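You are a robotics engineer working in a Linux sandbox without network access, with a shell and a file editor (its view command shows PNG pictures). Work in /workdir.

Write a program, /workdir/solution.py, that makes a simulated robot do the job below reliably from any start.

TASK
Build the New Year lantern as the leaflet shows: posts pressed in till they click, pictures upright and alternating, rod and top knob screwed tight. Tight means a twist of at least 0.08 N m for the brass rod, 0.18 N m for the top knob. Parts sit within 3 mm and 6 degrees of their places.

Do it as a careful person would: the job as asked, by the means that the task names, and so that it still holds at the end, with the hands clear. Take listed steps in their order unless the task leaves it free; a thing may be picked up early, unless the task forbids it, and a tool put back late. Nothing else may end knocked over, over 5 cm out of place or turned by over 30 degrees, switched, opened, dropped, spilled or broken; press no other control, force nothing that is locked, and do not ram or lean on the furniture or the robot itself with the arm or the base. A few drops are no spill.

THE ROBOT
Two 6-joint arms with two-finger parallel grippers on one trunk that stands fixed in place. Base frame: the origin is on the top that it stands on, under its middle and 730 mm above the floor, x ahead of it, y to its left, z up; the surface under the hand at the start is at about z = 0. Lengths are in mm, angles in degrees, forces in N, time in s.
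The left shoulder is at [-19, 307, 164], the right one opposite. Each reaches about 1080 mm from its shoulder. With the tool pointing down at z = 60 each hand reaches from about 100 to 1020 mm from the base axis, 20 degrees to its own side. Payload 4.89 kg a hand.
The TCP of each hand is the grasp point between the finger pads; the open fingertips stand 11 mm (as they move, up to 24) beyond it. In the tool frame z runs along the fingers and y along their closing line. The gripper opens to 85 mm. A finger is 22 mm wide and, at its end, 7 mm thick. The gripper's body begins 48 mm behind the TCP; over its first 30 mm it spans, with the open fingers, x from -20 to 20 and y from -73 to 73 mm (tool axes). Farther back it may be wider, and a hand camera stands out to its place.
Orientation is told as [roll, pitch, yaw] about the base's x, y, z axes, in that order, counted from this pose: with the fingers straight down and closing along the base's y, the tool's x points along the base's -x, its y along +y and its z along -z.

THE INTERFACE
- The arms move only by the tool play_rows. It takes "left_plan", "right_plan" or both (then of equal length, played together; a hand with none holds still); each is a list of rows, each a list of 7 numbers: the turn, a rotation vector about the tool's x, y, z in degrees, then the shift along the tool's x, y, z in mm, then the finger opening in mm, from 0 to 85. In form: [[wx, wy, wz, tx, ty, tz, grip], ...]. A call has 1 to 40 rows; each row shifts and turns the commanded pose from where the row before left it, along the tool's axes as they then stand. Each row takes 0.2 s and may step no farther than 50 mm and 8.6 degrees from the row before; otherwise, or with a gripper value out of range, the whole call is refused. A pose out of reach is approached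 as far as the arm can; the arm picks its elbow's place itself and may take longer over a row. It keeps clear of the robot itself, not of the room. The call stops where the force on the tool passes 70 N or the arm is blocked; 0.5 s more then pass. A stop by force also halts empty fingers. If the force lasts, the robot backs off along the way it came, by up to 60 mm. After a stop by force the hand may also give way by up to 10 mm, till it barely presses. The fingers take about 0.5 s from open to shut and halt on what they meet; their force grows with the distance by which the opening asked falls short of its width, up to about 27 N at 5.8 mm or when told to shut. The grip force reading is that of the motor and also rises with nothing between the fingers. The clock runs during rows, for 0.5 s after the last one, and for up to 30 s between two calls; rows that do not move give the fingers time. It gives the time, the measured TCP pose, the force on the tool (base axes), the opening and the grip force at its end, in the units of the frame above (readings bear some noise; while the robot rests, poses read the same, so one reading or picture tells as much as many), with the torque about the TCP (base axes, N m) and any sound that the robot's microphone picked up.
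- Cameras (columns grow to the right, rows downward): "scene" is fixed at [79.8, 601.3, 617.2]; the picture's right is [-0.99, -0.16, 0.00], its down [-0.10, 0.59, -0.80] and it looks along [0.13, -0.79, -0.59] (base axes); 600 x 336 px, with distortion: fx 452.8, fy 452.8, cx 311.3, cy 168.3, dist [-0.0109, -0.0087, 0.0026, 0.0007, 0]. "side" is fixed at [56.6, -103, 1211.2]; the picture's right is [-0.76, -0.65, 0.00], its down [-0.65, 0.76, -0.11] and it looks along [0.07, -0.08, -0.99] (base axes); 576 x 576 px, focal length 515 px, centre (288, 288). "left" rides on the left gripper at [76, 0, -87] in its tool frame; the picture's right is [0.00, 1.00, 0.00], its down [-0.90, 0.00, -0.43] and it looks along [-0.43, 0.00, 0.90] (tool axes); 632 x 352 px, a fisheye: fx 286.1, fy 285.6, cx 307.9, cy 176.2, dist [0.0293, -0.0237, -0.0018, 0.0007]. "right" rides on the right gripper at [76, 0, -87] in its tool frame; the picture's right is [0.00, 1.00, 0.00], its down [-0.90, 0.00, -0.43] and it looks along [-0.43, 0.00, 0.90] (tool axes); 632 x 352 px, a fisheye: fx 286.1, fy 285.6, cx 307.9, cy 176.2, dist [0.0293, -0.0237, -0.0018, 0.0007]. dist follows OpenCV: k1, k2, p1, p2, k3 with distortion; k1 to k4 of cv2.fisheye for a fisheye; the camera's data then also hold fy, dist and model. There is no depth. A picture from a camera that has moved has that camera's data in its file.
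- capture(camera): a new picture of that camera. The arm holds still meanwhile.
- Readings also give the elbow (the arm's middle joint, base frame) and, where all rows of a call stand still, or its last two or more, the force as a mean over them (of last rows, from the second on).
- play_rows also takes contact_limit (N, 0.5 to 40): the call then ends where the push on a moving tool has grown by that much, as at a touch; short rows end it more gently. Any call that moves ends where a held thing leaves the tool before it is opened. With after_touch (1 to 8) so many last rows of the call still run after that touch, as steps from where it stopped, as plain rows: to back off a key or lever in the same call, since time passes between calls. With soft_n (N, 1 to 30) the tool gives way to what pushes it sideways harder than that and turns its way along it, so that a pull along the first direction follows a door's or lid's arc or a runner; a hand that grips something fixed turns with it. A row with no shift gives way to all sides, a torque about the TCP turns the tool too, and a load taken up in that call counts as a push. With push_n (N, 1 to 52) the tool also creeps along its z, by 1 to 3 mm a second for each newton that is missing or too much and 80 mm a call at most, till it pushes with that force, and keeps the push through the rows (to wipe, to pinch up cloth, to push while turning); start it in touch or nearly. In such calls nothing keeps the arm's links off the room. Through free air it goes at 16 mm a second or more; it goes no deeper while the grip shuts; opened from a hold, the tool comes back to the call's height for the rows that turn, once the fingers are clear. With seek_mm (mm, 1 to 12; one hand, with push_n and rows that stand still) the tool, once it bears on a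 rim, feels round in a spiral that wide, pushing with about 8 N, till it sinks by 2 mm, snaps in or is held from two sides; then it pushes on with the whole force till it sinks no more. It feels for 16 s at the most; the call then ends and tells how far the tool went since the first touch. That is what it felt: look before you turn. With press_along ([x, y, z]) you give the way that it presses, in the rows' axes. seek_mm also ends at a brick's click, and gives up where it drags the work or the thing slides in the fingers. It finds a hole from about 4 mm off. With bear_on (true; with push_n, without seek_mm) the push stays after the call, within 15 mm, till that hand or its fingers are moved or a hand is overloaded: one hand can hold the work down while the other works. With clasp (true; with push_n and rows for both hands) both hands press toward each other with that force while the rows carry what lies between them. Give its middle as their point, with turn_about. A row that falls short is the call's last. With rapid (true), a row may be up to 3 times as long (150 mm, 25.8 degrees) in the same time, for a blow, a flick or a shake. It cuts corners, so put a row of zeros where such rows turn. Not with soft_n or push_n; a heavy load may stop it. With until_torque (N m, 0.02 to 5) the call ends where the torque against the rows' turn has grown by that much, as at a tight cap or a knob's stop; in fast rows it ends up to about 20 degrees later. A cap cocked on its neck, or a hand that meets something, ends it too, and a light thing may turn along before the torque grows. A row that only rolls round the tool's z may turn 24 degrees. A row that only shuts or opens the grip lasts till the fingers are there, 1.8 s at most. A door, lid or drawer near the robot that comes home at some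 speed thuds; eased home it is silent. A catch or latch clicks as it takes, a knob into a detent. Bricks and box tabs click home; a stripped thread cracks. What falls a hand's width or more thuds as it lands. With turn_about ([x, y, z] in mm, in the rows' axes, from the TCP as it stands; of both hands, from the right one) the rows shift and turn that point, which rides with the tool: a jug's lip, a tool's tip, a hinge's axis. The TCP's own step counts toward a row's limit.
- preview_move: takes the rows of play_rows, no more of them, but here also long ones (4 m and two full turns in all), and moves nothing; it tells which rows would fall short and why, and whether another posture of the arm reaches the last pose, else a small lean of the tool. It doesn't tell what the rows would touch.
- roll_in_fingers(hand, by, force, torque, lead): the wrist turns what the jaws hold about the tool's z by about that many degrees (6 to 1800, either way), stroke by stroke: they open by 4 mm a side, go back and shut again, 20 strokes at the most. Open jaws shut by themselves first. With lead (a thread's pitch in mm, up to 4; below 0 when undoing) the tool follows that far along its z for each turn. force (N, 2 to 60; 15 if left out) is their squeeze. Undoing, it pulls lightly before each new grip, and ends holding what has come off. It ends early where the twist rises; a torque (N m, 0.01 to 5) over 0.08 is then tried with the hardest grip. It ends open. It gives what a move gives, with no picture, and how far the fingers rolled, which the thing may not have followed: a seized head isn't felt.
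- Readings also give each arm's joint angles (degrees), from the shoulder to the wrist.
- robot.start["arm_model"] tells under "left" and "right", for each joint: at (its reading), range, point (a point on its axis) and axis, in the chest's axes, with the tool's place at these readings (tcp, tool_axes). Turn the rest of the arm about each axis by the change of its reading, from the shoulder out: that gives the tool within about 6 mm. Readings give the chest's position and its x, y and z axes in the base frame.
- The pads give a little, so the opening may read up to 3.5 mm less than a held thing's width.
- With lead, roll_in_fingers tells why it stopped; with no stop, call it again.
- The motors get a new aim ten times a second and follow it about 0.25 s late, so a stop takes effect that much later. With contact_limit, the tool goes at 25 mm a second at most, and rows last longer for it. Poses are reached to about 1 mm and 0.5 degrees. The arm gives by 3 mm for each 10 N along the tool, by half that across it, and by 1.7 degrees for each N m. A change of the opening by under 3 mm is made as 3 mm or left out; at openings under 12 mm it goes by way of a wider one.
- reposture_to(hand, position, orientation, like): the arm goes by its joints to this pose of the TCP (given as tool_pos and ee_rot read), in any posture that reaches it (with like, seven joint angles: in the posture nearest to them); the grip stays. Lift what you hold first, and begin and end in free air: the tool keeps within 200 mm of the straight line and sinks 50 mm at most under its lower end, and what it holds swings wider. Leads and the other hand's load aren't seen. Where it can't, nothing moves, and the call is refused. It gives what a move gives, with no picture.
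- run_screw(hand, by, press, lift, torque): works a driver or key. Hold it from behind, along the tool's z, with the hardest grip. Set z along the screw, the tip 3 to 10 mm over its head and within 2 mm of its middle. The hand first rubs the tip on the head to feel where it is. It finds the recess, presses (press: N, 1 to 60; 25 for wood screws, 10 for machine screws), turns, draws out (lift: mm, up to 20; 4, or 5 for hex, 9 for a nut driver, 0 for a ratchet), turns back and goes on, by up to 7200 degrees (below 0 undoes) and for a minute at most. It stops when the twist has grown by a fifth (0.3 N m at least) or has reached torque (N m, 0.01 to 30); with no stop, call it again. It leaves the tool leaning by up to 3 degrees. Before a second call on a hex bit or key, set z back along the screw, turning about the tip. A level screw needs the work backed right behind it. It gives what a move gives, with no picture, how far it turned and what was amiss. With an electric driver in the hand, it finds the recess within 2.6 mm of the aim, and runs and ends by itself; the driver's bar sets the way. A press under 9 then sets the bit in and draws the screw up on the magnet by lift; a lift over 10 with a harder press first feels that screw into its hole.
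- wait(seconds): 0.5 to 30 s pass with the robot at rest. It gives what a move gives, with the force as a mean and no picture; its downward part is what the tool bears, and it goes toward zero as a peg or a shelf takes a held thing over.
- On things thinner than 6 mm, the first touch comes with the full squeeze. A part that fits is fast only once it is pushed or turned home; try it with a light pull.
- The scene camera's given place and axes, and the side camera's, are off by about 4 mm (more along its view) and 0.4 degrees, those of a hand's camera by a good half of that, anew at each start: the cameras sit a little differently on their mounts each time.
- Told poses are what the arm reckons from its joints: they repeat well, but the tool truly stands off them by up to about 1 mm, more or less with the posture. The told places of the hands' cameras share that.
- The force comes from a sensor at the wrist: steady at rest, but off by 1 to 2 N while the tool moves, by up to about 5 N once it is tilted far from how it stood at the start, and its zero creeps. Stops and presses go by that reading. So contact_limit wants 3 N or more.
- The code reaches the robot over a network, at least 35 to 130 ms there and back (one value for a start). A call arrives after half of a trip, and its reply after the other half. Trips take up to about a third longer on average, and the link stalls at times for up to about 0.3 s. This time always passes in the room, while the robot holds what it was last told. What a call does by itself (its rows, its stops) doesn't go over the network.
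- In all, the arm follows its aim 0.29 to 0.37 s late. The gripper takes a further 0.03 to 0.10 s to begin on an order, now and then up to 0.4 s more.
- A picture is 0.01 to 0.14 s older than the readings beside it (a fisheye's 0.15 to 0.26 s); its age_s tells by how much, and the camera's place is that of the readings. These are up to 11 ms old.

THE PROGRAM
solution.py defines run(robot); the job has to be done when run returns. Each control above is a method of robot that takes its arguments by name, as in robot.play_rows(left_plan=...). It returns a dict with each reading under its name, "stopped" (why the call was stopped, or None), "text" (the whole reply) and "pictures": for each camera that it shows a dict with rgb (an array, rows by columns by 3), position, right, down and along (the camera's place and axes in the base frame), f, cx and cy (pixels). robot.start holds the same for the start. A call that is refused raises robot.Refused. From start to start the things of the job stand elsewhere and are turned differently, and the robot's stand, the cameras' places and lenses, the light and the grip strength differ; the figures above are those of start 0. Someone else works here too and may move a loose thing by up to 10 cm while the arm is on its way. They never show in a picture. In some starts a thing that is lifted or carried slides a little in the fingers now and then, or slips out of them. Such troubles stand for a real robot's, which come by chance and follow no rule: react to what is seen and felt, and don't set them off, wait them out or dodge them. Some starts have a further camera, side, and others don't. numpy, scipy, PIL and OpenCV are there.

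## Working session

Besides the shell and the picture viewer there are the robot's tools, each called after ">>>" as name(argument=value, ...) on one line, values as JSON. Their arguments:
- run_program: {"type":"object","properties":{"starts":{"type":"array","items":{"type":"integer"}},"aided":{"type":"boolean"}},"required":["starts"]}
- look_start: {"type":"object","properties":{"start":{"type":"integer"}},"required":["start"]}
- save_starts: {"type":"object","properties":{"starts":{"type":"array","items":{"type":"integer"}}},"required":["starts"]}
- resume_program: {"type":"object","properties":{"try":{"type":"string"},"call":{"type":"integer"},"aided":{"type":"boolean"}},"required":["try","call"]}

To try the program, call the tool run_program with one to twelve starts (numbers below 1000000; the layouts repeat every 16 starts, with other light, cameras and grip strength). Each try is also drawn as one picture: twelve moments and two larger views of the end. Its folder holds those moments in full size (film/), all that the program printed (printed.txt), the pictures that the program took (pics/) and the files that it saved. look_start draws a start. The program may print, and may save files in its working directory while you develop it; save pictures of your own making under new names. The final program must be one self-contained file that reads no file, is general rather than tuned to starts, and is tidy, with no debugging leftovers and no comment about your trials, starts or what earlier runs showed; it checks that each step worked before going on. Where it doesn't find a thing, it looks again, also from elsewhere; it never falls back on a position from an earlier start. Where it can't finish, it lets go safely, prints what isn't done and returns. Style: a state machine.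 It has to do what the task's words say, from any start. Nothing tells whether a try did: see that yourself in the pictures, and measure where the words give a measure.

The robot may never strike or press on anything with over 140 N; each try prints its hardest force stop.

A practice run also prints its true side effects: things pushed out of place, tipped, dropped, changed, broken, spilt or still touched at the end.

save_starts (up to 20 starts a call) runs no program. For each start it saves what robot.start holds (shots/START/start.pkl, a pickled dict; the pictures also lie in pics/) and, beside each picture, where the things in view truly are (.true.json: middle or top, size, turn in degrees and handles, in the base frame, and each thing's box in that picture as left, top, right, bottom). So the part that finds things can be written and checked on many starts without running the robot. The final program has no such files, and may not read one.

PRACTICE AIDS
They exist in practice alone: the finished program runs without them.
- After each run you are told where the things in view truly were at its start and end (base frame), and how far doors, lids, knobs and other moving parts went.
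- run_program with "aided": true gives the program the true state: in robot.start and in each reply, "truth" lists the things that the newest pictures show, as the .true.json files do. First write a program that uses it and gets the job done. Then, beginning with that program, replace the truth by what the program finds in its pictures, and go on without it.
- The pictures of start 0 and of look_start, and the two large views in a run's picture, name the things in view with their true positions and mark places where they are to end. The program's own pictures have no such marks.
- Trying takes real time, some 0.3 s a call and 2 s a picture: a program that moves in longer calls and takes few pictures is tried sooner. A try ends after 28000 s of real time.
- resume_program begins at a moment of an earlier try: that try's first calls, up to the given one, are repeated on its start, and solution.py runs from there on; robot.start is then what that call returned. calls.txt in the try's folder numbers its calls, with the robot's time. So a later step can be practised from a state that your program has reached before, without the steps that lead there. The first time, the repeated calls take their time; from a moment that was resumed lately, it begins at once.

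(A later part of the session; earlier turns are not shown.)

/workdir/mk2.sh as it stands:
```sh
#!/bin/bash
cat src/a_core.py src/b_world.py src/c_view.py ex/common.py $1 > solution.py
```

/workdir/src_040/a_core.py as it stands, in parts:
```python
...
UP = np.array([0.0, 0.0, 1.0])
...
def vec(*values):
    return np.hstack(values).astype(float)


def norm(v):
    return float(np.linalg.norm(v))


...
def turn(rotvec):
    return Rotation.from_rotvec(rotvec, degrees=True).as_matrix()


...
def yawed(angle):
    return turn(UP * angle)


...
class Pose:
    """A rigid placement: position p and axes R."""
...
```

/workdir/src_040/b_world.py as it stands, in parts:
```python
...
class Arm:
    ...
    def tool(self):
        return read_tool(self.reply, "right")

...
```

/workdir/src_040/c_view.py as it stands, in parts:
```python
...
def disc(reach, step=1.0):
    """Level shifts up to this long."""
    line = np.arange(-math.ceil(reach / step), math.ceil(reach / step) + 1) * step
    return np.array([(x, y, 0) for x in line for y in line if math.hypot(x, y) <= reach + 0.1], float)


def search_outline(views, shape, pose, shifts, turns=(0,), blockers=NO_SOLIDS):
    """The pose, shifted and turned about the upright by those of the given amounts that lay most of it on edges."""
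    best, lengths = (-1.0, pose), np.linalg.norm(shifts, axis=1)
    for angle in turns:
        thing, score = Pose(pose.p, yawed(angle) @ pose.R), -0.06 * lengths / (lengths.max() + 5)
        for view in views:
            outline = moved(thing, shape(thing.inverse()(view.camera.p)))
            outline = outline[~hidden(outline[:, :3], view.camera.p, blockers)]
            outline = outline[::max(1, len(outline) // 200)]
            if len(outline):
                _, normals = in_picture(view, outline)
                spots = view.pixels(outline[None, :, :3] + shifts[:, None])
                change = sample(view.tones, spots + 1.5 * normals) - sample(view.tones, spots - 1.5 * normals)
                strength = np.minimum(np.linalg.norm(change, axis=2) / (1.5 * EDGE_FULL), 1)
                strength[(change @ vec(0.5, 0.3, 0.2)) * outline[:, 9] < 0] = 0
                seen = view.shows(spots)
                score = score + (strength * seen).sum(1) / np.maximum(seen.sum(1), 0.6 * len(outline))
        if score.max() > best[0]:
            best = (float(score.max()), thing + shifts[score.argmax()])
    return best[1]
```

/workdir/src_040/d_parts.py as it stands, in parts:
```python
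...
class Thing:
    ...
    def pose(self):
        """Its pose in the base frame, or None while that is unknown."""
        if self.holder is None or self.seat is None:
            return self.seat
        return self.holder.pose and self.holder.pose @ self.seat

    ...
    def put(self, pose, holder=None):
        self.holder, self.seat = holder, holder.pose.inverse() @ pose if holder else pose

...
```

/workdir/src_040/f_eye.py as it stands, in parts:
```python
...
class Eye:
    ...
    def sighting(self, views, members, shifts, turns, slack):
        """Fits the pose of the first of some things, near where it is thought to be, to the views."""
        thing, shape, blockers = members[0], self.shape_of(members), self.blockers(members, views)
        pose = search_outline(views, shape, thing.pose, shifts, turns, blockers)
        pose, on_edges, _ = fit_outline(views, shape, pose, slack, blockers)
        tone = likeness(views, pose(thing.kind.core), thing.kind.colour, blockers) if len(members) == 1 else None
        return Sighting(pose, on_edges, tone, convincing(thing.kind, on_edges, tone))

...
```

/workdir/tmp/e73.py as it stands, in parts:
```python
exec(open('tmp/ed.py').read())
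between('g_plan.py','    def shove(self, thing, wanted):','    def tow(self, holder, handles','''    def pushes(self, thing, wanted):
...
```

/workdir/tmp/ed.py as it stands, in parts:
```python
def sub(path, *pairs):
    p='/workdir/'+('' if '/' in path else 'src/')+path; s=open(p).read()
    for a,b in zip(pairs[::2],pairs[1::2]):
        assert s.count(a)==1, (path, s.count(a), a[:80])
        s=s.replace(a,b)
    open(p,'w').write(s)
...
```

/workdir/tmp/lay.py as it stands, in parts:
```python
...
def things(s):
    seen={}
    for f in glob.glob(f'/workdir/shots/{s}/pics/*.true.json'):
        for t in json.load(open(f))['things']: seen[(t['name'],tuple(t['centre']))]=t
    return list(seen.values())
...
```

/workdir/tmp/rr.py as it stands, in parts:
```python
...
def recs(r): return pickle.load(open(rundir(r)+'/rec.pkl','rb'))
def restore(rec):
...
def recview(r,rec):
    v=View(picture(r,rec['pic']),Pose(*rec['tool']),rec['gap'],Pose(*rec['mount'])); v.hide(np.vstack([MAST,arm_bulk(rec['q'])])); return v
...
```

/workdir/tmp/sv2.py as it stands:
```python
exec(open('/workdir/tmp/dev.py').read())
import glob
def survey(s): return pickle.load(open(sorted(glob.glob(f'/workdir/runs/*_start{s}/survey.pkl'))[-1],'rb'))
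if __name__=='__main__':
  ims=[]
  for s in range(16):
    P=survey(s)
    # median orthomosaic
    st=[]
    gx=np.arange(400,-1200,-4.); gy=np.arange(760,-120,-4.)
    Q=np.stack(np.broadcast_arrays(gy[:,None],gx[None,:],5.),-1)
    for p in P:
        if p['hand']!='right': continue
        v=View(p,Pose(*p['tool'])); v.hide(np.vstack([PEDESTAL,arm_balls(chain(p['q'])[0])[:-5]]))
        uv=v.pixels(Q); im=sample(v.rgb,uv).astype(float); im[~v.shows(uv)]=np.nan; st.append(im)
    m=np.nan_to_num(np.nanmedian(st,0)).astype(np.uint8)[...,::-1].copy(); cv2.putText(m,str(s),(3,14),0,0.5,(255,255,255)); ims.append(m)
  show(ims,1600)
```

View /workdir/tmp/a.png

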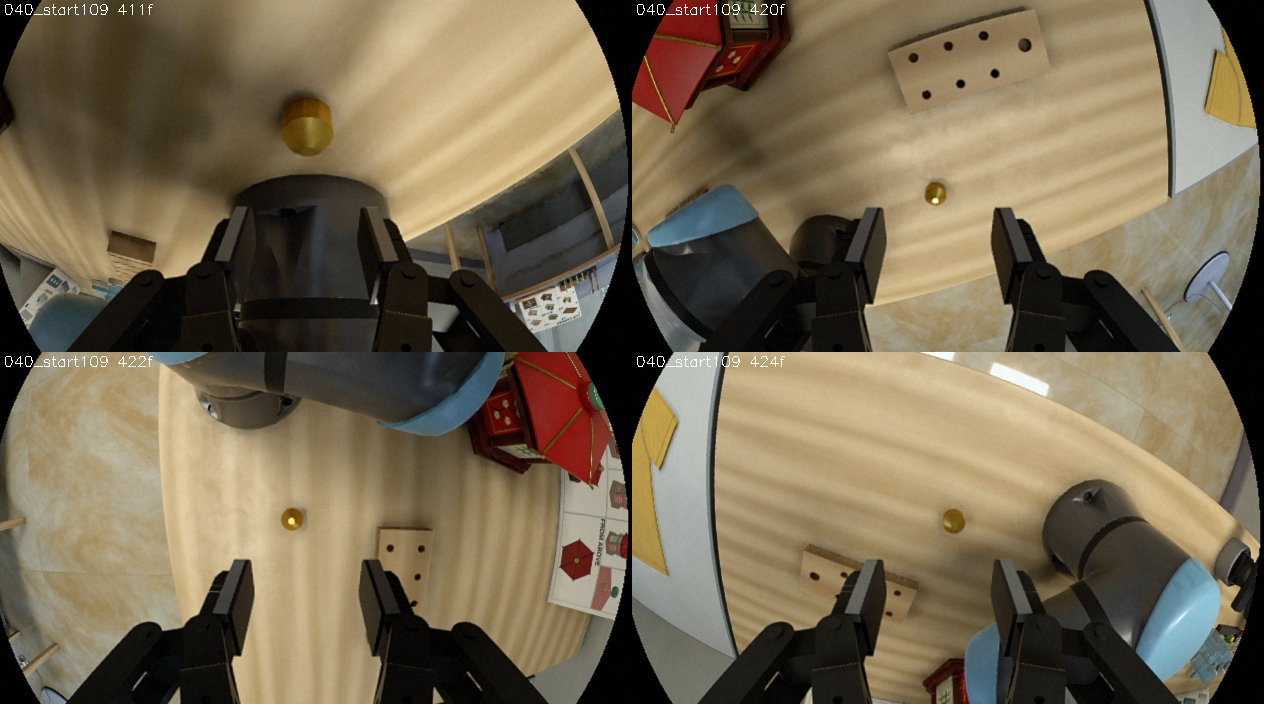

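```bash
cd /workdir; cat tmp/off.py | head -60; cat src/z*.py 2>/dev/null | head -5; ls src ex; cat mkr.sh mkf.sh; python - <<'E'
import sys; sys.argv=['x']
exec(open('/workdir/tmp/rr.py').read())
R=recs('040_start120')
r=[x for x in R if x.get('pic')==336][0]
print({k:v for k,v in r.items() if k not in('clutter','fixed','things','tracks')})
E
```

```text
__name__='x'
exec(open('/workdir/tmp/sv2.py').read())
import time
LOG=[]
def note(*a): LOG.append(a)
class FR:
    def __init__(s,st,P):
        s.start=pickle.load(open(f'/workdir/shots/{st}/start.pkl','rb')); p=P[-1]; s.start['right_joint angles']=list(p['q']); s.start['left_joint angles']=list(p['ql'])
def mkview(p):
    v=View(p,Pose(*p['tool']),85,CAMERA_MOUNT); v.hide(np.vstack([MAST,arm_bulk(p['q']),arm_bulk(p['ql'])*(1,-1,1,1)])); return v
def truth(P):
    T={}
    for p in P:
        for t in p['truth']: T[(t['name'],tuple(t['centre']))]=t
    return list(T.values())
def stock(s,fresh=False):
    import os
    P=survey(s); job=Job(FR(s,P)); job.world.fixed=np.vstack([MAST,left_arm_balls(P[-1]['ql'])]); f=f'/workdir/tmp/stock{s}.pkl'
    if fresh or not os.path.exists(f):
        job.views=[mkview(p) for p in P]; job.take_stock(); pickle.dump(([(t.seat.p,t.seat.R) if t.seat else None for t in job.world.things],job.world.clutter,job.table_edge),open(f,'wb'))
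    else:
        seats,job.world.clutter,job.table_edge=pickle.load(open(f,'rb'))
        for t,q in zip(job.world.things,seats): t.seat=q and Pose(*q)
    return job,P
def mapimg(job,label='',k=0.25,extra=()):
    im=np.full((220,400,3),255,np.uint8); px=lambda x,y:(int((420-y)*k),int((780-x)*k))
    def dr(sol,col,fill):
        for x,y,c,s_,hx,hy,r,lo,hi in sol:
            if r>0: cv2.circle(im,px(x,y),max(1,int(r*k)),col(hi),fill)
            else:
                pts=np.array([px(x+a*hx*c-b*hy*s_,y+a*hx*s_+b*hy*c) for a,b in ((1,1),(1,-1),(-1,-1),(-1,1))])
                cv2.fillPoly(im,[pts],col(hi)) if fill<0 else cv2.polylines(im,[pts],True,col(hi))
    dr(job.world.clutter,lambda h:(int(max(0,230-h*.7)),)*3,-1); dr(job.world.known(),lambda h:(0,0,200) if h>80 else (200,80,0),1)
    for e in extra: dr(e,lambda h:(0,170,0),1)
    cv2.circle(im,px(60,-420),int(222*k),(0,160,255)); cv2.circle(im,px(60,-420),int(84*k),(0,160,255),-1); cv2.putText(im,label,(3,14),0,0.5,(0,0,255),2); cv2.rectangle(im,(0,0),(399,219),(0,0,0)); return im
ex:
common.py
dbg.py
e1.py
e2.py
e3.py
e4.py
e5.py
e6.py
e7.py
m1.py
m2.py
m3.py
m4.py
m5.py
m6.py
m7.py
m8.py
s1.py
sab.py

src:
a_core.py
b_world.py
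c_view.py
d_parts.py
e_find.py
f_eye.py
g_plan.py
h_hand.py
k_job.py
#!/bin/bash
# mkr.sh [extra-file]
cat src/[a-z]_*.py ex/dbg.py $1 > solution.py
python -m py_compile solution.py; date
#!/bin/bash
# the clean build
cat src/[a-z]_*.py | grep -v '^ *note(' > solution.py
python -m py_compile solution.py; date; wc -l solution.py; grep -c "note(" solution.py
{'tool': (array([ 343.2, -363. ,  282.5]), array([[-0.44978965,  0.87881711, -0.15927887],
       [ 0.82840947,  0.47715876,  0.29335518],
       [ 0.33380686,  0.        , -0.94264149]])), 'q': array([-27. , -27.3,   0. , 117.7,  74.2,  79.1,  32.9]), 'mount': (array([ 76.39971114,   2.60029551, -83.03663067]), array([[ 0.00503842, -0.90113773, -0.43350365],
       [ 0.99998054,  0.00613468, -0.00113001],
       [ 0.0036777 , -0.43348952,  0.9011511 ]])), 'edge': np.float64(-890.0), 'home': {3: (array([ 109.01744431, -188.08115702,    0.        ]), array([[ 0.81019028, -0.58616696,  0.        ],
       [ 0.58616696,  0.81019028,  0.        ],
       [ 0.        ,  0.        ,  1.        ]]))}, 'gap': 4.0, 'opening': 0.0, 'calls': 336, 'truth': [{'name': 'lantern base', 'centre': [403.0, -324.0, 19.0], 'size': [188.0, 163.0, 37.0], 'yaw': -2.0, 'tilt': 0, 'foot_top_z': [0.0, 37.0]}, {'name': 'light ring', 'centre': [403.0, -325.0, 36.0], 'size': [58.0, 58.0, 20.0], 'yaw': -156.0, 'tilt': 0, 'foot_top_z': [26.0, 46.0]}, {'name': 'shade tube', 'centre': [403.0, -325.0, 71.0], 'size': [55.0, 55.0, 70.0], 'yaw': -14.0, 'tilt': 0, 'foot_top_z': [36.0, 106.0]}, {'name': 'lantern crown', 'centre': [403.0, -324.0, 121.0], 'size': [180.0, 156.0, 10.0], 'yaw': 58.0, 'tilt': 0, 'foot_top_z': [116.0, 126.0]}, {'name': 'blossom pane', 'centre': [457.0, -296.0, 77.0], 'size': [52.0, 4.0, 126.0], 'yaw': -61.0, 'tilt': 0, 'foot_top_z':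 [14.0, 140.0]}, {'name': 'blossom pane', 'centre': [352.0, -292.0, 77.0], 'size': [52.0, 4.0, 126.0], 'yaw': -122.0, 'tilt': 0, 'foot_top_z': [14.0, 140.0]}, {'name': 'blossom pane', 'centre': [401.0, -385.0, 77.0], 'size': [52.0, 4.0, 126.0], 'yaw': -2.0, 'tilt': 0, 'foot_top_z': [14.0, 140.0]}, {'name': 'bamboo pane', 'centre': [159.0, -162.0, 69.0], 'size': [52.0, 4.0, 126.0], 'yaw': 87.0, 'tilt': 2, 'foot_top_z': [6.0, 132.0]}, {'name': 'bamboo pane', 'centre': [344.0, -365.0, 213.0], 'size': [52.0, 4.0, 126.0], 'yaw': 118.0, 'tilt': 0, 'foot_top_z': [150.0, 276.0]}, {'name': 'bamboo pane', 'centre': [406.0, -264.0, 77.0], 'size': [52.0, 4.0, 126.0], 'yaw': -2.0, 'tilt': 0, 'foot_top_z': [14.0, 140.0]}, {'name': 'lantern roof', 'centre': [380.0, -657.0, 28.0], 'size': [213.0, 186.0, 56.0], 'yaw': -83.0, 'tilt': 0, 'foot_top_z': [0.0, 56.0]}, {'name': 'jade ring', 'centre': [393.0, -830.0, 5.0], 'size': [30.0, 30.0, 10.0], 'yaw': 62.0, 'tilt': 0, 'foot_top_z': [0.0, 10.0]}, {'name': 'brass rod', 'centre': [403.0, -324.0, 114.0], 'size': [14.0, 14.0, 175.0], 'yaw': -166.0, 'tilt': 0, 'foot_top_z': [26.0, 201.0]}, {'name': 'lantern post', 'centre': [473.0, -326.0, 74.0], 'size': [14.0, 14.0, 117.0], 'yaw': 28.0, 'tilt': 0, 'foot_top_z': [15.0, 132.0]}, {'name': 'lantern post', 'centre': [333.0, -322.0, 74.0], 'size': [14.0, 14.0, 117.0], 'yaw': 89.0, 'tilt': 0, 'foot_top_z': [15.0, 132.0]}, {'name': 'lantern post', 'centre': [370.0, -263.0, 74.0], 'size': [14.0, 14.0, 117.0], 'yaw': 104.0, 'tilt': 0, 'foot_top_z': [15.0, 132.0]}], 'thing': 20, 'pose': (array([ 340.73531002, -358.42969606,  149.84171955]), array([[-0.4813872 , -0.876495  ,  0.00478428],
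       [ 0.87649813, -0.48140055, -0.0021314 ],
       [ 0.00417131,  0.00316738,  0.99998628]])), 'q_edges': 0.4, 'tone': 0.16875443739049575, 'pic': 336, 'state': 'gauge'}
```

```bash
cd /workdir; cat ex/dbg.py; ls runs | sed 's/_start.*//' | uniq -c | tail -12
```

```text
# ======== debugging hooks
import pickle, time, traceback, sys, os
np.set_printoptions(precision=1, suppress=True, linewidth=200)
D = dict(calls=0, truth=[], t=0, n=0, job=None, takes={})
NAMES = {'base': 'lantern base', 'crown': 'lantern crown', 'roof': 'lantern roof', 'rod': 'brass rod', 'post': 'lantern post'}
SABOTAGE = {}
class Spy:
    def __init__(s, robot): s._r = robot; s.start = robot.start; s.Refused = robot.Refused
    def __getattr__(s, name):
        f = getattr(s._r, name)
        def g(**k):
            if name == 'play_rows' and D.get('drop') is not None and len(k['right_plan']) > 4:
                rows = k['right_plan']; n = int(D.pop('drop') * (len(rows) - 3)); g0 = rows[0][6]; wide = min(85, D['job'].arm.gap + 14); say('  SABOTAGE row', n, 'of', len(rows))
                k['right_plan'] = rows[:n] + [row[:6] + [wide] for row in rows[n:n + 2]] + [[0] * 6 + [wide]] * 2 + [[0] * 6 + [g0]] * 3
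            r = f(**k); D['calls'] += 1; D['t'] = r.get('t', D['t'])
            if name == 'capture': D['truth'] = r.get('truth', []); D['pic'] = D['calls']
            return r
        return g
def dump(job):
    W = job.world; ix = lambda h: None if h is None else 'arm' if h is job.arm else W.things.index(h)
    return dict(things=[(ix(t.holder), t.seat and (t.seat.p, t.seat.R)) for t in W.things], tool=(job.arm.tool.p, job.arm.tool.R), q=job.arm.joints,
                mount=(job.eye.mount.p, job.eye.mount.R), clutter=W.clutter, fixed=W.fixed, edge=job.table_edge, tracks=job.tracks,
                home={W.things.index(h): (p.p, p.R) for h, p in job.homes.items()}, gap=job.arm.gap, opening=job.arm.opening, calls=D['calls'], truth=D['truth'])
LOGF = open('log.txt', 'w')
def say(*a): print(f"[{D['calls']} {D['t']:.0f}s]", *a, file=LOGF, flush=True)
def off_truth(thing, pose):
    c = pose((0, 0, thing.kind.height / 2)); T = [t for t in D['truth'] if t['name'] == NAMES.get(thing.kind.name, thing.kind.name)]
    if not T: return ''
    t = min(T, key=lambda t: norm(vec(t['centre']) - c)); per = 360 / thing.kind.fold if thing.kind.fold else 0
    return f"err {c - t['centre']} yaw {wrap(pose.yaw - t['yaw'], per) if per else 0:.0f} tilt {pose.tilt:.1f}/{t['tilt']}"
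REC = []
def note(tag, *a):
    if tag == 'play':
        r = a[0].reply
        if r['stopped']: say('  stop:', r['stopped'][:110].replace('the force on the tool changed by as much as was asked', 'LIM').split('; the comm')[0], 'F', a[0].force, 'p', a[0].tool.p)
        if 'heard' in r['text']: say('  ', r['text'][r['text'].index('heard'):][:40].split('\n')[0])
    elif tag == 'measure':
        thing, pose, on_edges, tone, views, shape, found = a
        say(f"  see {thing.kind.name} {'ok' if found else 'NO'} q {on_edges:.2f} tone {tone if tone is None else round(tone, 2)} moved {pose.p - thing.pose.p} {wrap(pose.yaw - thing.pose.yaw):.1f}", off_truth(thing, pose))
        REC.append(dict(dump(D['job']), thing=D['job'].world.things.index(thing), pose=(pose.p, pose.R), q_edges=on_edges, tone=tone, pic=D['pic'], state=D['state']))
    elif tag == 'candidates':
        thing, centre, reach, guesses, views, found = a
        for merit, seen in found[:3]:
            say(f"  cand {thing.kind.name} {merit:.2f} q {seen.on_edges:.2f} tone {seen.tone and round(seen.tone, 2)} at {seen.pose(thing.kind.middle)} z {seen.pose.R[:, 2]}", off_truth(thing, seen.pose))
        REC.append(dict(dump(D['job']), thing=None, state='cand', what=D['job'].world.things.index(thing), centre=centre, reach=reach, guesses=[(g.p, g.R) for g in guesses], views=[v.rec for v in views], found=[(m, (s.pose.p, s.pose.R), s.on_edges, s.tone) for m, s in found]))
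    elif tag == 'calibrate': say('  calibrate q %.2f' % a[2], 'mount', a[3].p, np.round(rotvec_of(a[3].R) * 10) , off_truth(a[0], a[1]))
    elif tag == 'grasp': say('  grasp', a[0].kind.name, 'gap', a[2].gap, 'F', a[2].force, 'off', a[2].tool.p - a[2].aim.p)
    elif tag == 'lower': say('  lower', a[0].tool.p - a[1].p, 'F', a[0].force)
    elif tag == 'screw': say('  screw', a[0].reply['stopped'], a[0].tool.p, {k: v for k, v in a[0].reply.items() if 'roll' in k or k in ('right_torque', 'right_finger_gap')})
    elif tag == 'stock': D.setdefault('stock', {})[a[0].kind.name] = f"{a[0].kind.name[:5]} {a[1].p[0]:.0f},{a[1].p[1]:.0f} {a[2]:.2f}"
    elif tag == 'site': say('  site', a[0], round(a[1], 2))
    elif tag == 'move':
        t = a[0].pose @ a[1].grip.tool; g = a[1].goal @ a[1].grip.tool
        say('  move', a[0].kind.name, a[0].pose.p, 'z', np.round(t.R[:, 2] * 10), 'to', a[1].goal.p, 'z', np.round(g.R[:, 2] * 10), 'merit %.2f' % a[1].merit, 'w', a[1].grip.width)
    elif tag == 'trouble':
        say('Trouble:', a[0])
        if not isinstance(a[0], Trouble): say(''.join(traceback.format_exception(a[0])))
    elif tag == 'check': say('  check', a[0].kind.name, a[1], '%.1f' % a[2])
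    elif tag == 'state':
        D['job'], D['state'] = a[0], a[1].__name__
        if D.get('stock'): say('  stock', '; '.join(D.pop('stock').values()))
        say(D['state'], f'cpu {time.process_time():.0f}')
        REC.append(dict(dump(a[0]), state=D['state'], thing=None))
    else: say('  ' + tag, *a)
_snap = Eye.snap
def snap(self, hand='right'):
    view = _snap(self, hand)
    view.rec = dict(pic=D['pic'], tool=(view.tool.p, view.tool.R), gap=self.arm.gap, q=self.arm.joints, mount=(self.mount.p, self.mount.R))
    return view
Eye.snap = snap
_take = Hand.take
def take(self, thing, grip, way_in):
    _take(self, thing, grip, way_in)
    name = thing.kind.name; n = D['takes'][name] = D['takes'].get(name, 0) + 1
    how = D['plan'].get((name, n))
    D['drop'] = how
Hand.take = take
_run = run
def run(robot):
    D['plan'] = SABOTAGE.get(int(os.getcwd().split('start')[-1]), {})
    try: _run(Spy(robot))
    except Exception: traceback.print_exc(file=sys.stdout)
    finally: pickle.dump(REC, open('rec.pkl', 'wb'))
      1 029
      1 030
      1 031
      2 032
      4 033
     12 034
     12 035
     12 036
     12 037
     12 038
     12 039
     12 040
```

```bash
cd /workdir; cat > tmp/p41.py <<'E'
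exec(open('tmp/ed.py').read())
sub('src/c_view.py',
'''    """The pose, shifted and turned about the upright by those of the given amounts that lay most of it on edges."""
    best, lengths = (-1.0, pose), np.linalg.norm(shifts, axis=1)
    for angle in turns:
        thing, score = Pose(pose.p, yawed(angle) @ pose.R), -0.06 * lengths / (lengths.max() + 5)
''',
'''    """The pose, shifted and turned by those of the given amounts that lay most of it on edges.

    The turns are angles about the upright, or rotation vectors.
    """
    best, lengths = (-1.0, pose), np.linalg.norm(shifts, axis=1)
    for rotvec in turns if np.ndim(turns) > 1 else np.outer(turns, UP):
        thing, score = Pose(pose.p, turn(rotvec) @ pose.R), -0.06 * lengths / (lengths.max() + 5)
''')
E
cat tmp/ed.py; python tmp/p41.py; ./mkr.sh
cat > tmp/t70.py <<'E'
import sys; sys.argv=['x']
exec(open('/workdir/tmp/rr.py').read())
np.set_printoptions(precision=1,suppress=True,linewidth=200)
def terr(rec,th,pose):
    c=pose(th.kind.middle); T=[t for t in rec['truth'] if t['name']==th.kind.name]
    if not T: return None
    t=min(T,key=lambda t:norm(vec(t['centre'])-c)); return (c-t['centre'])@pose.R,t['tilt']
out=[]
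for d in sorted(glob.glob('/workdir/runs/04*_start*')+glob.glob('/workdir/runs/038_start*')):
    r=d.split('/')[-1]
    try: R=recs(r)
    except Exception: continue
    for rec in R:
        if rec['thing'] is None or rec['thing']<16: continue
        h=rec['things'][rec['thing']][0]
        if h!=3 or rec['state']=='check': continue
        job=restore(rec); th=job.world.things[rec['thing']]; v=recview(r,rec)
        along=np.outer(np.linspace(-12,12,25),th.pose.R[:,0]); sl=vec(3,0.4,0,0.5,0.1,0.3)
        a=job.eye.sighting([v],[th],along,(0,),sl)
        b=job.eye.sighting([v],[th],along,np.outer((0,-1.2,1.2,-2.4,2.4,-3.6,3.6),th.pose.R[:,0]),sl)
        ea,eb=terr(rec,th,a.pose),terr(rec,th,b.pose)
        if ea is None: continue
        out.append((ea[0][0],eb[0][0],a.on_edges,b.on_edges,ea[0][1],eb[0][1]))
        if abs(ea[0][0])>2 or abs(eb[0][0])>2 or b.on_edges<a.on_edges-0.1 or b.pose.tilt>ea[1]+1.6: print(r,rec['pic'],th.kind.name,'old',ea[0],f'{a.on_edges:.2f}','new',eb[0],f'{b.on_edges:.2f} tilt {b.pose.tilt:.1f}/{ea[1]}',flush=True)
out=np.array(out); out=out[np.abs(out[:,4])<10]; print(len(out),np.round(np.sqrt((out**2).mean(0)),2).tolist())
E
time python tmp/t70.py
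```

```text
def sub(path, *pairs):
    p='/workdir/'+('' if '/' in path else 'src/')+path; s=open(p).read()
    for a,b in zip(pairs[::2],pairs[1::2]):
        assert s.count(a)==1, (path, s.count(a), a[:80])
        s=s.replace(a,b)
    open(p,'w').write(s)
def between(path, start, end, new):
    p='/workdir/'+('' if '/' in path else 'src/')+path; s=open(p).read()
    assert s.count(start)==1,(path,start,s.count(start)); i=s.index(start); j=len(s) if end is None else s.index(end,i+1)
    open(p,'w').write(s[:i]+new+s[j:])
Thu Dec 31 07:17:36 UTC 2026
038_start38 380 blossom pane old [-2.4 -1.8  0. ] 0.61 new [-0.8  0.1 -0. ] 0.91 tilt 1.3/1
038_start42 31 blossom pane old [-4.3 -0.3 -0. ] 0.57 new [-3.1 -0.1 -0. ] 0.77 tilt 1.0/0
038_start43 434 blossom pane old [ 0.7  0.1 -0. ] 0.91 new [ 1.6 -1.8  0. ] 0.79 tilt 1.6/0
038_start44 28 bamboo pane old [-2.6  0.3  0. ] 0.93 new [-2.6  0.3  0. ] 0.93 tilt 0.1/0
038_start49 28 bamboo pane old [-2.2 -0.5 -0. ] 0.70 new [-2.2 -0.5 -0. ] 0.70 tilt 0.1/0
038_start49 306 bamboo pane old [ -8.3 -38.2   0.1] 0.38 new [ -8.3 -38.2   0.1] 0.38 tilt 0.1/3
038_start52 292 blossom pane old [-2.4 -0.7  0. ] 0.65 new [-2.4 -0.7  0. ] 0.65 tilt 0.1/0
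040_start113 359 bamboo pane old [ -8.2 -35.5   0. ] 0.42 new [ -9.  -31.7  -1.9] 0.45 tilt 3.3/3
040_start115 28 bamboo pane old [-2.5 -1.9  0. ] 0.89 new [-2.5 -1.9  0. ] 0.89 tilt 0.0/0
040_start118 28 blossom pane old [-4.3 -0.8  0. ] 0.74 new [-4.3 -0.8  0. ] 0.74 tilt 0.3/0
040_start120 322 bamboo pane old [ 5.6 -2.1 -0. ] 0.63 new [ 0.3 -0.1 -0.1] 0.81 tilt 2.6/3
040_start120 614 bamboo pane old [  -9.8 -109.9    0.2] 0.41 new [  -9.8 -109.9    0.2] 0.41 tilt 0.2/2
040_start120 1087 bamboo pane old [-2.2 -1.1  0. ] 0.66 new [-1.6  1.  -0. ] 0.99 tilt 1.6/1
162 [1.02, 0.86, 0.79, 0.8, 1.17, 0.96]
real	0m15.023s
user	0m9.994s
sys	0m0.404s
```

```bash
cd /workdir; cat > tmp/t71.py <<'E'
import sys; sys.argv=['x']
exec(open('/workdir/tmp/rr.py').read())
np.set_printoptions(precision=1,suppress=True,linewidth=200)
def truepose(rec,th):
    c=th.pose(th.kind.middle); T=[t for t in rec['truth'] if t['name']==th.kind.name]
    if not T: return None
    t=min(T,key=lambda t:norm(vec(t['centre'])-c)); return t if norm(vec(t['centre'])-c)<25 else None
rng=np.random.default_rng(0)
out=[]
for d in sorted(glob.glob('/workdir/runs/04*_start*')+glob.glob('/workdir/runs/038_start*')):
    r=d.split('/')[-1]
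    try: R=recs(r)
    except Exception: continue
    for rec in R:
        if rec['thing'] is None or rec['thing']<16: continue
        h=rec['things'][rec['thing']][0]
        if h!='arm' or rec['state']!='gauge': continue
        job=restore(rec); th=job.world.things[rec['thing']]; v=recview(r,rec); t=truepose(rec,th)
        if t is None: continue
        p0=th.pose; y=job.arm.tool.R[:,1]; x=p0.R[:,0]
        for dx,sw in ((0,0),(rng.uniform(-8,8),0),(rng.uniform(-8,8),rng.uniform(-4,4))):
            th.put(Pose(p0.p+dx*x,turn(sw*y)@p0.R),job.arm)
            a=job.eye.sighting([v],[th],disc(0),(0,),vec(0.8,0.8,0.2,0.3,0.3,0.5))
            b=job.eye.sighting([v],[th],np.outer(np.linspace(-12,12,25),x),np.outer(sorted(np.arange(-6,6.1,1),key=abs),y),vec(0.8,0.8,0.2,0.3,0.3,0.5))
            c=b if b.on_edges>a.on_edges+0.12 else a
            e=[((s.pose(th.kind.middle)-t['centre'])@p0.R)[0] for s in (a,b,c)]
            out.append((dx!=0,*e,a.on_edges,b.on_edges))
            if abs(e[2])>1.5 or (dx==0 and abs(e[1])>1.5): print(r,rec['pic'],th.kind.name,f'dx {dx:.1f} sw {sw:.1f}',vec(e),f'{a.on_edges:.2f} {b.on_edges:.2f} tilt {b.pose.tilt:.1f}/{t["tilt"]}',flush=True)
out=np.array(out)
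for k in (0,1): o=out[out[:,0]==k]; print(len(o),np.round(np.sqrt((o**2).mean(0)),2).tolist())
E
time python tmp/t71.py | tail -50
```

```text
038_start42 382 bamboo pane dx 0.0 sw 0.0 [-0.2  2.  -0.2] 1.00 0.72 tilt 2.5/0
038_start45 349 bamboo pane dx 0.0 sw 0.0 [ 0.3 -3.8  0.3] 0.90 0.97 tilt 4.8/0
038_start45 349 bamboo pane dx 7.0 sw 0.0 [ 6.9 -2.1 -2.1] 0.41 0.90 tilt 2.8/0
038_start45 349 bamboo pane dx 5.1 sw -4.0 [0.4 3.2 3.2] 0.52 0.91 tilt 4.0/0
038_start45 369 bamboo pane dx 0.0 sw 0.0 [ 0.7 -1.9  0.7] 1.00 0.84 tilt 2.2/0
038_start45 369 bamboo pane dx -7.5 sw 1.8 [-6.3 -9.  -6.3] 0.48 0.50 tilt 0.1/0
038_start49 331 bamboo pane dx 0.0 sw 0.0 [ 0.5 -3.9  0.5] 1.00 1.00 tilt 5.2/0
038_start49 331 bamboo pane dx -3.2 sw 0.0 [-2.6 -4.7 -4.7] 0.53 1.00 tilt 6.0/0
038_start49 351 bamboo pane dx 0.0 sw 0.0 [-0.6 -2.6 -0.6] 0.99 0.80 tilt 2.0/1
038_start49 351 bamboo pane dx -6.0 sw 0.0 [-6.   4.8 -6. ] 0.49 0.50 tilt 5.4/1
038_start49 351 bamboo pane dx 2.7 sw 1.2 [ 0.2 -2.8 -2.8] 0.78 0.95 tilt 2.1/1
038_start52 339 blossom pane dx 0.0 sw 0.0 [ 1.5 -5.3 -5.3] 0.43 0.97 tilt 4.1/1
038_start52 339 blossom pane dx 1.8 sw 0.0 [ 3.4 -5.3 -5.3] 0.37 0.97 tilt 4.1/1
038_start52 339 blossom pane dx -1.9 sw 4.0 [-5.3 -5.3 -5.3] 0.97 0.97 tilt 4.1/1
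038_start52 366 blossom pane dx 0.0 sw 0.0 [ -0.4 -13.7  -0.4] 0.80 0.83 tilt 2.8/0
038_start52 366 blossom pane dx 7.7 sw 0.0 [  6.6 -10.4 -10.4] 0.37 0.59 tilt 5.9/0
038_start52 366 blossom pane dx 3.0 sw 1.2 [  3.2 -12.7 -12.7] 0.40 0.71 tilt 3.7/0
040_start113 384 bamboo pane dx 0.0 sw 0.0 [ 0.1 -5.4  0.1] 1.00 1.00 tilt 6.3/0
040_start113 384 bamboo pane dx 3.0 sw 0.0 [ 2.8 -4.2 -4.2] 0.73 1.00 tilt 5.1/0
040_start113 460 bamboo pane dx 0.0 sw 0.0 [ 0.  -5.4  0. ] 1.00 0.98 tilt 5.9/0
040_start113 460 bamboo pane dx 3.5 sw 0.0 [ 3.4 -3.4 -3.4] 0.69 0.96 tilt 3.9/0
040_start113 536 bamboo pane dx 0.0 sw 0.0 [ 0.2 -7.2 -7.2] 0.73 0.96 tilt 4.5/4
040_start113 536 bamboo pane dx -0.2 sw 0.0 [-0.  -7.3 -7.3] 0.73 0.96 tilt 4.5/4
040_start113 536 bamboo pane dx 6.2 sw 3.5 [10.2  2.3 10.2] 0.60 0.65 tilt 3.2/4
040_start115 360 blossom pane dx 0.0 sw 0.0 [  0.1 -12.1   0.1] 0.84 0.64 tilt 0.9/0
040_start115 360 blossom pane dx -2.6 sw -0.9 [ -4.5 -13.2 -13.2] 0.24 0.62 tilt 0.0/0
040_start120 606 bamboo pane dx 0.0 sw 0.0 [-0.3 -9.5 -0.3] 0.65 0.65 tilt 2.2/0
040_start120 606 bamboo pane dx 4.7 sw 0.0 [ 3.  -3.9 -3.9] 0.38 0.56 tilt 3.1/0
040_start120 606 bamboo pane dx -4.3 sw -3.6 [-8.3 -9.4 -8.3] 0.85 0.95 tilt 2.2/0
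040_start120 672 bamboo pane dx -4.8 sw -3.3 [1.4 3.4 3.4] 0.76 0.95 tilt 4.0/0
040_start120 827 bamboo pane dx 0.0 sw 0.0 [-0.1  9.3 -0.1] 0.63 0.59 tilt 2.8/0
040_start120 827 bamboo pane dx -4.8 sw 0.0 [-4.3 -5.9 -4.3] 0.48 0.55 tilt 4.9/0
040_start120 827 bamboo pane dx 7.1 sw -1.1 [ 9.3 11.   9.3] 0.98 0.97 tilt 1.2/0
040_start120 1078 bamboo pane dx 0.0 sw 0.0 [-0.3  7.7  7.7] 0.74 0.92 tilt 2.3/1
040_start120 1078 bamboo pane dx 7.2 sw 0.0 [6.3 7.8 7.8] 0.37 0.89 tilt 2.2/1
040_start120 1078 bamboo pane dx -0.6 sw 2.1 [-2.5  8.9 -2.5] 0.57 0.65 tilt 3.6/1
040_start120 1252 bamboo pane dx 6.9 sw 0.0 [ 5.7 -3.2 -3.2] 0.36 0.90 tilt 5.2/1
040_start120 1328 bamboo pane dx 0.0 sw 0.0 [ 0.6 -7.9  0.6] 0.82 0.93 tilt 2.6/0
040_start120 1328 bamboo pane dx 6.8 sw 0.0 [ 6.1 -7.9 -7.9] 0.32 0.69 tilt 2.6/0
040_start120 1328 bamboo pane dx 7.5 sw -3.9 [ 4.5 -2.2  4.5] 0.53 0.61 tilt 2.6/0
040_start120 1430 bamboo pane dx -5.6 sw 0.0 [-6.5 -8.5 -8.5] 0.41 0.95 tilt 2.1/0
33 [0.0, 1.32, 4.98, 2.09, 0.89, 0.91]
66 [1.0, 4.88, 4.77, 4.36, 0.67, 0.89]
real	0m6.456s
user	0m4.635s
sys	0m0.150s
```

```bash
cd /workdir; sed -i 's/,np.outer(sorted(np.arange(-6,6.1,1),key=abs),y),vec/,(0,),vec/; s/for dx,sw in ((0,0),(rng.uniform(-8,8),0),(rng.uniform(-8,8),rng.uniform(-4,4))):/for dx,sw in ((0,0),(rng.uniform(-8,8),0),(rng.uniform(-8,8),0)):/' tmp/t71.py; time python tmp/t71.py | tail -50
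```

```text
038_start45 369 bamboo pane dx 0.0 sw 0.0 [  0.7 -10.9   0.7] 1.00 0.69 tilt 0.7/0
038_start52 339 blossom pane dx 0.0 sw 0.0 [ 1.5 -2.8 -2.8] 0.43 0.85 tilt 0.1/1
038_start52 339 blossom pane dx 5.8 sw 0.0 [ 7.3 -2.8 -2.8] 0.36 0.85 tilt 0.1/1
038_start52 339 blossom pane dx 0.7 sw 0.0 [ 2.2 -2.8 -2.8] 0.46 0.85 tilt 0.1/1
038_start52 366 blossom pane dx -3.2 sw 0.0 [ -4.7 -14.9 -14.9] 0.19 0.45 tilt 0.3/0
040_start113 536 bamboo pane dx 0.0 sw 0.0 [ 0.2 -3.  -3. ] 0.73 0.98 tilt 0.4/4
040_start113 536 bamboo pane dx 1.8 sw 0.0 [ 2. -3. -3.] 0.62 0.98 tilt 0.3/4
040_start113 536 bamboo pane dx -1.9 sw 0.0 [-2.8 -2.9 -2.8] 0.98 0.98 tilt 0.4/4
040_start115 360 blossom pane dx 0.0 sw 0.0 [  0.1 -11.8   0.1] 0.84 0.64 tilt 0.2/0
33 [0.0, 1.32, 2.92, 0.81, 0.89, 0.91]
66 [1.0, 4.73, 2.68, 2.01, 0.7, 0.91]
real	0m3.808s
user	0m3.431s
sys	0m0.115s
```

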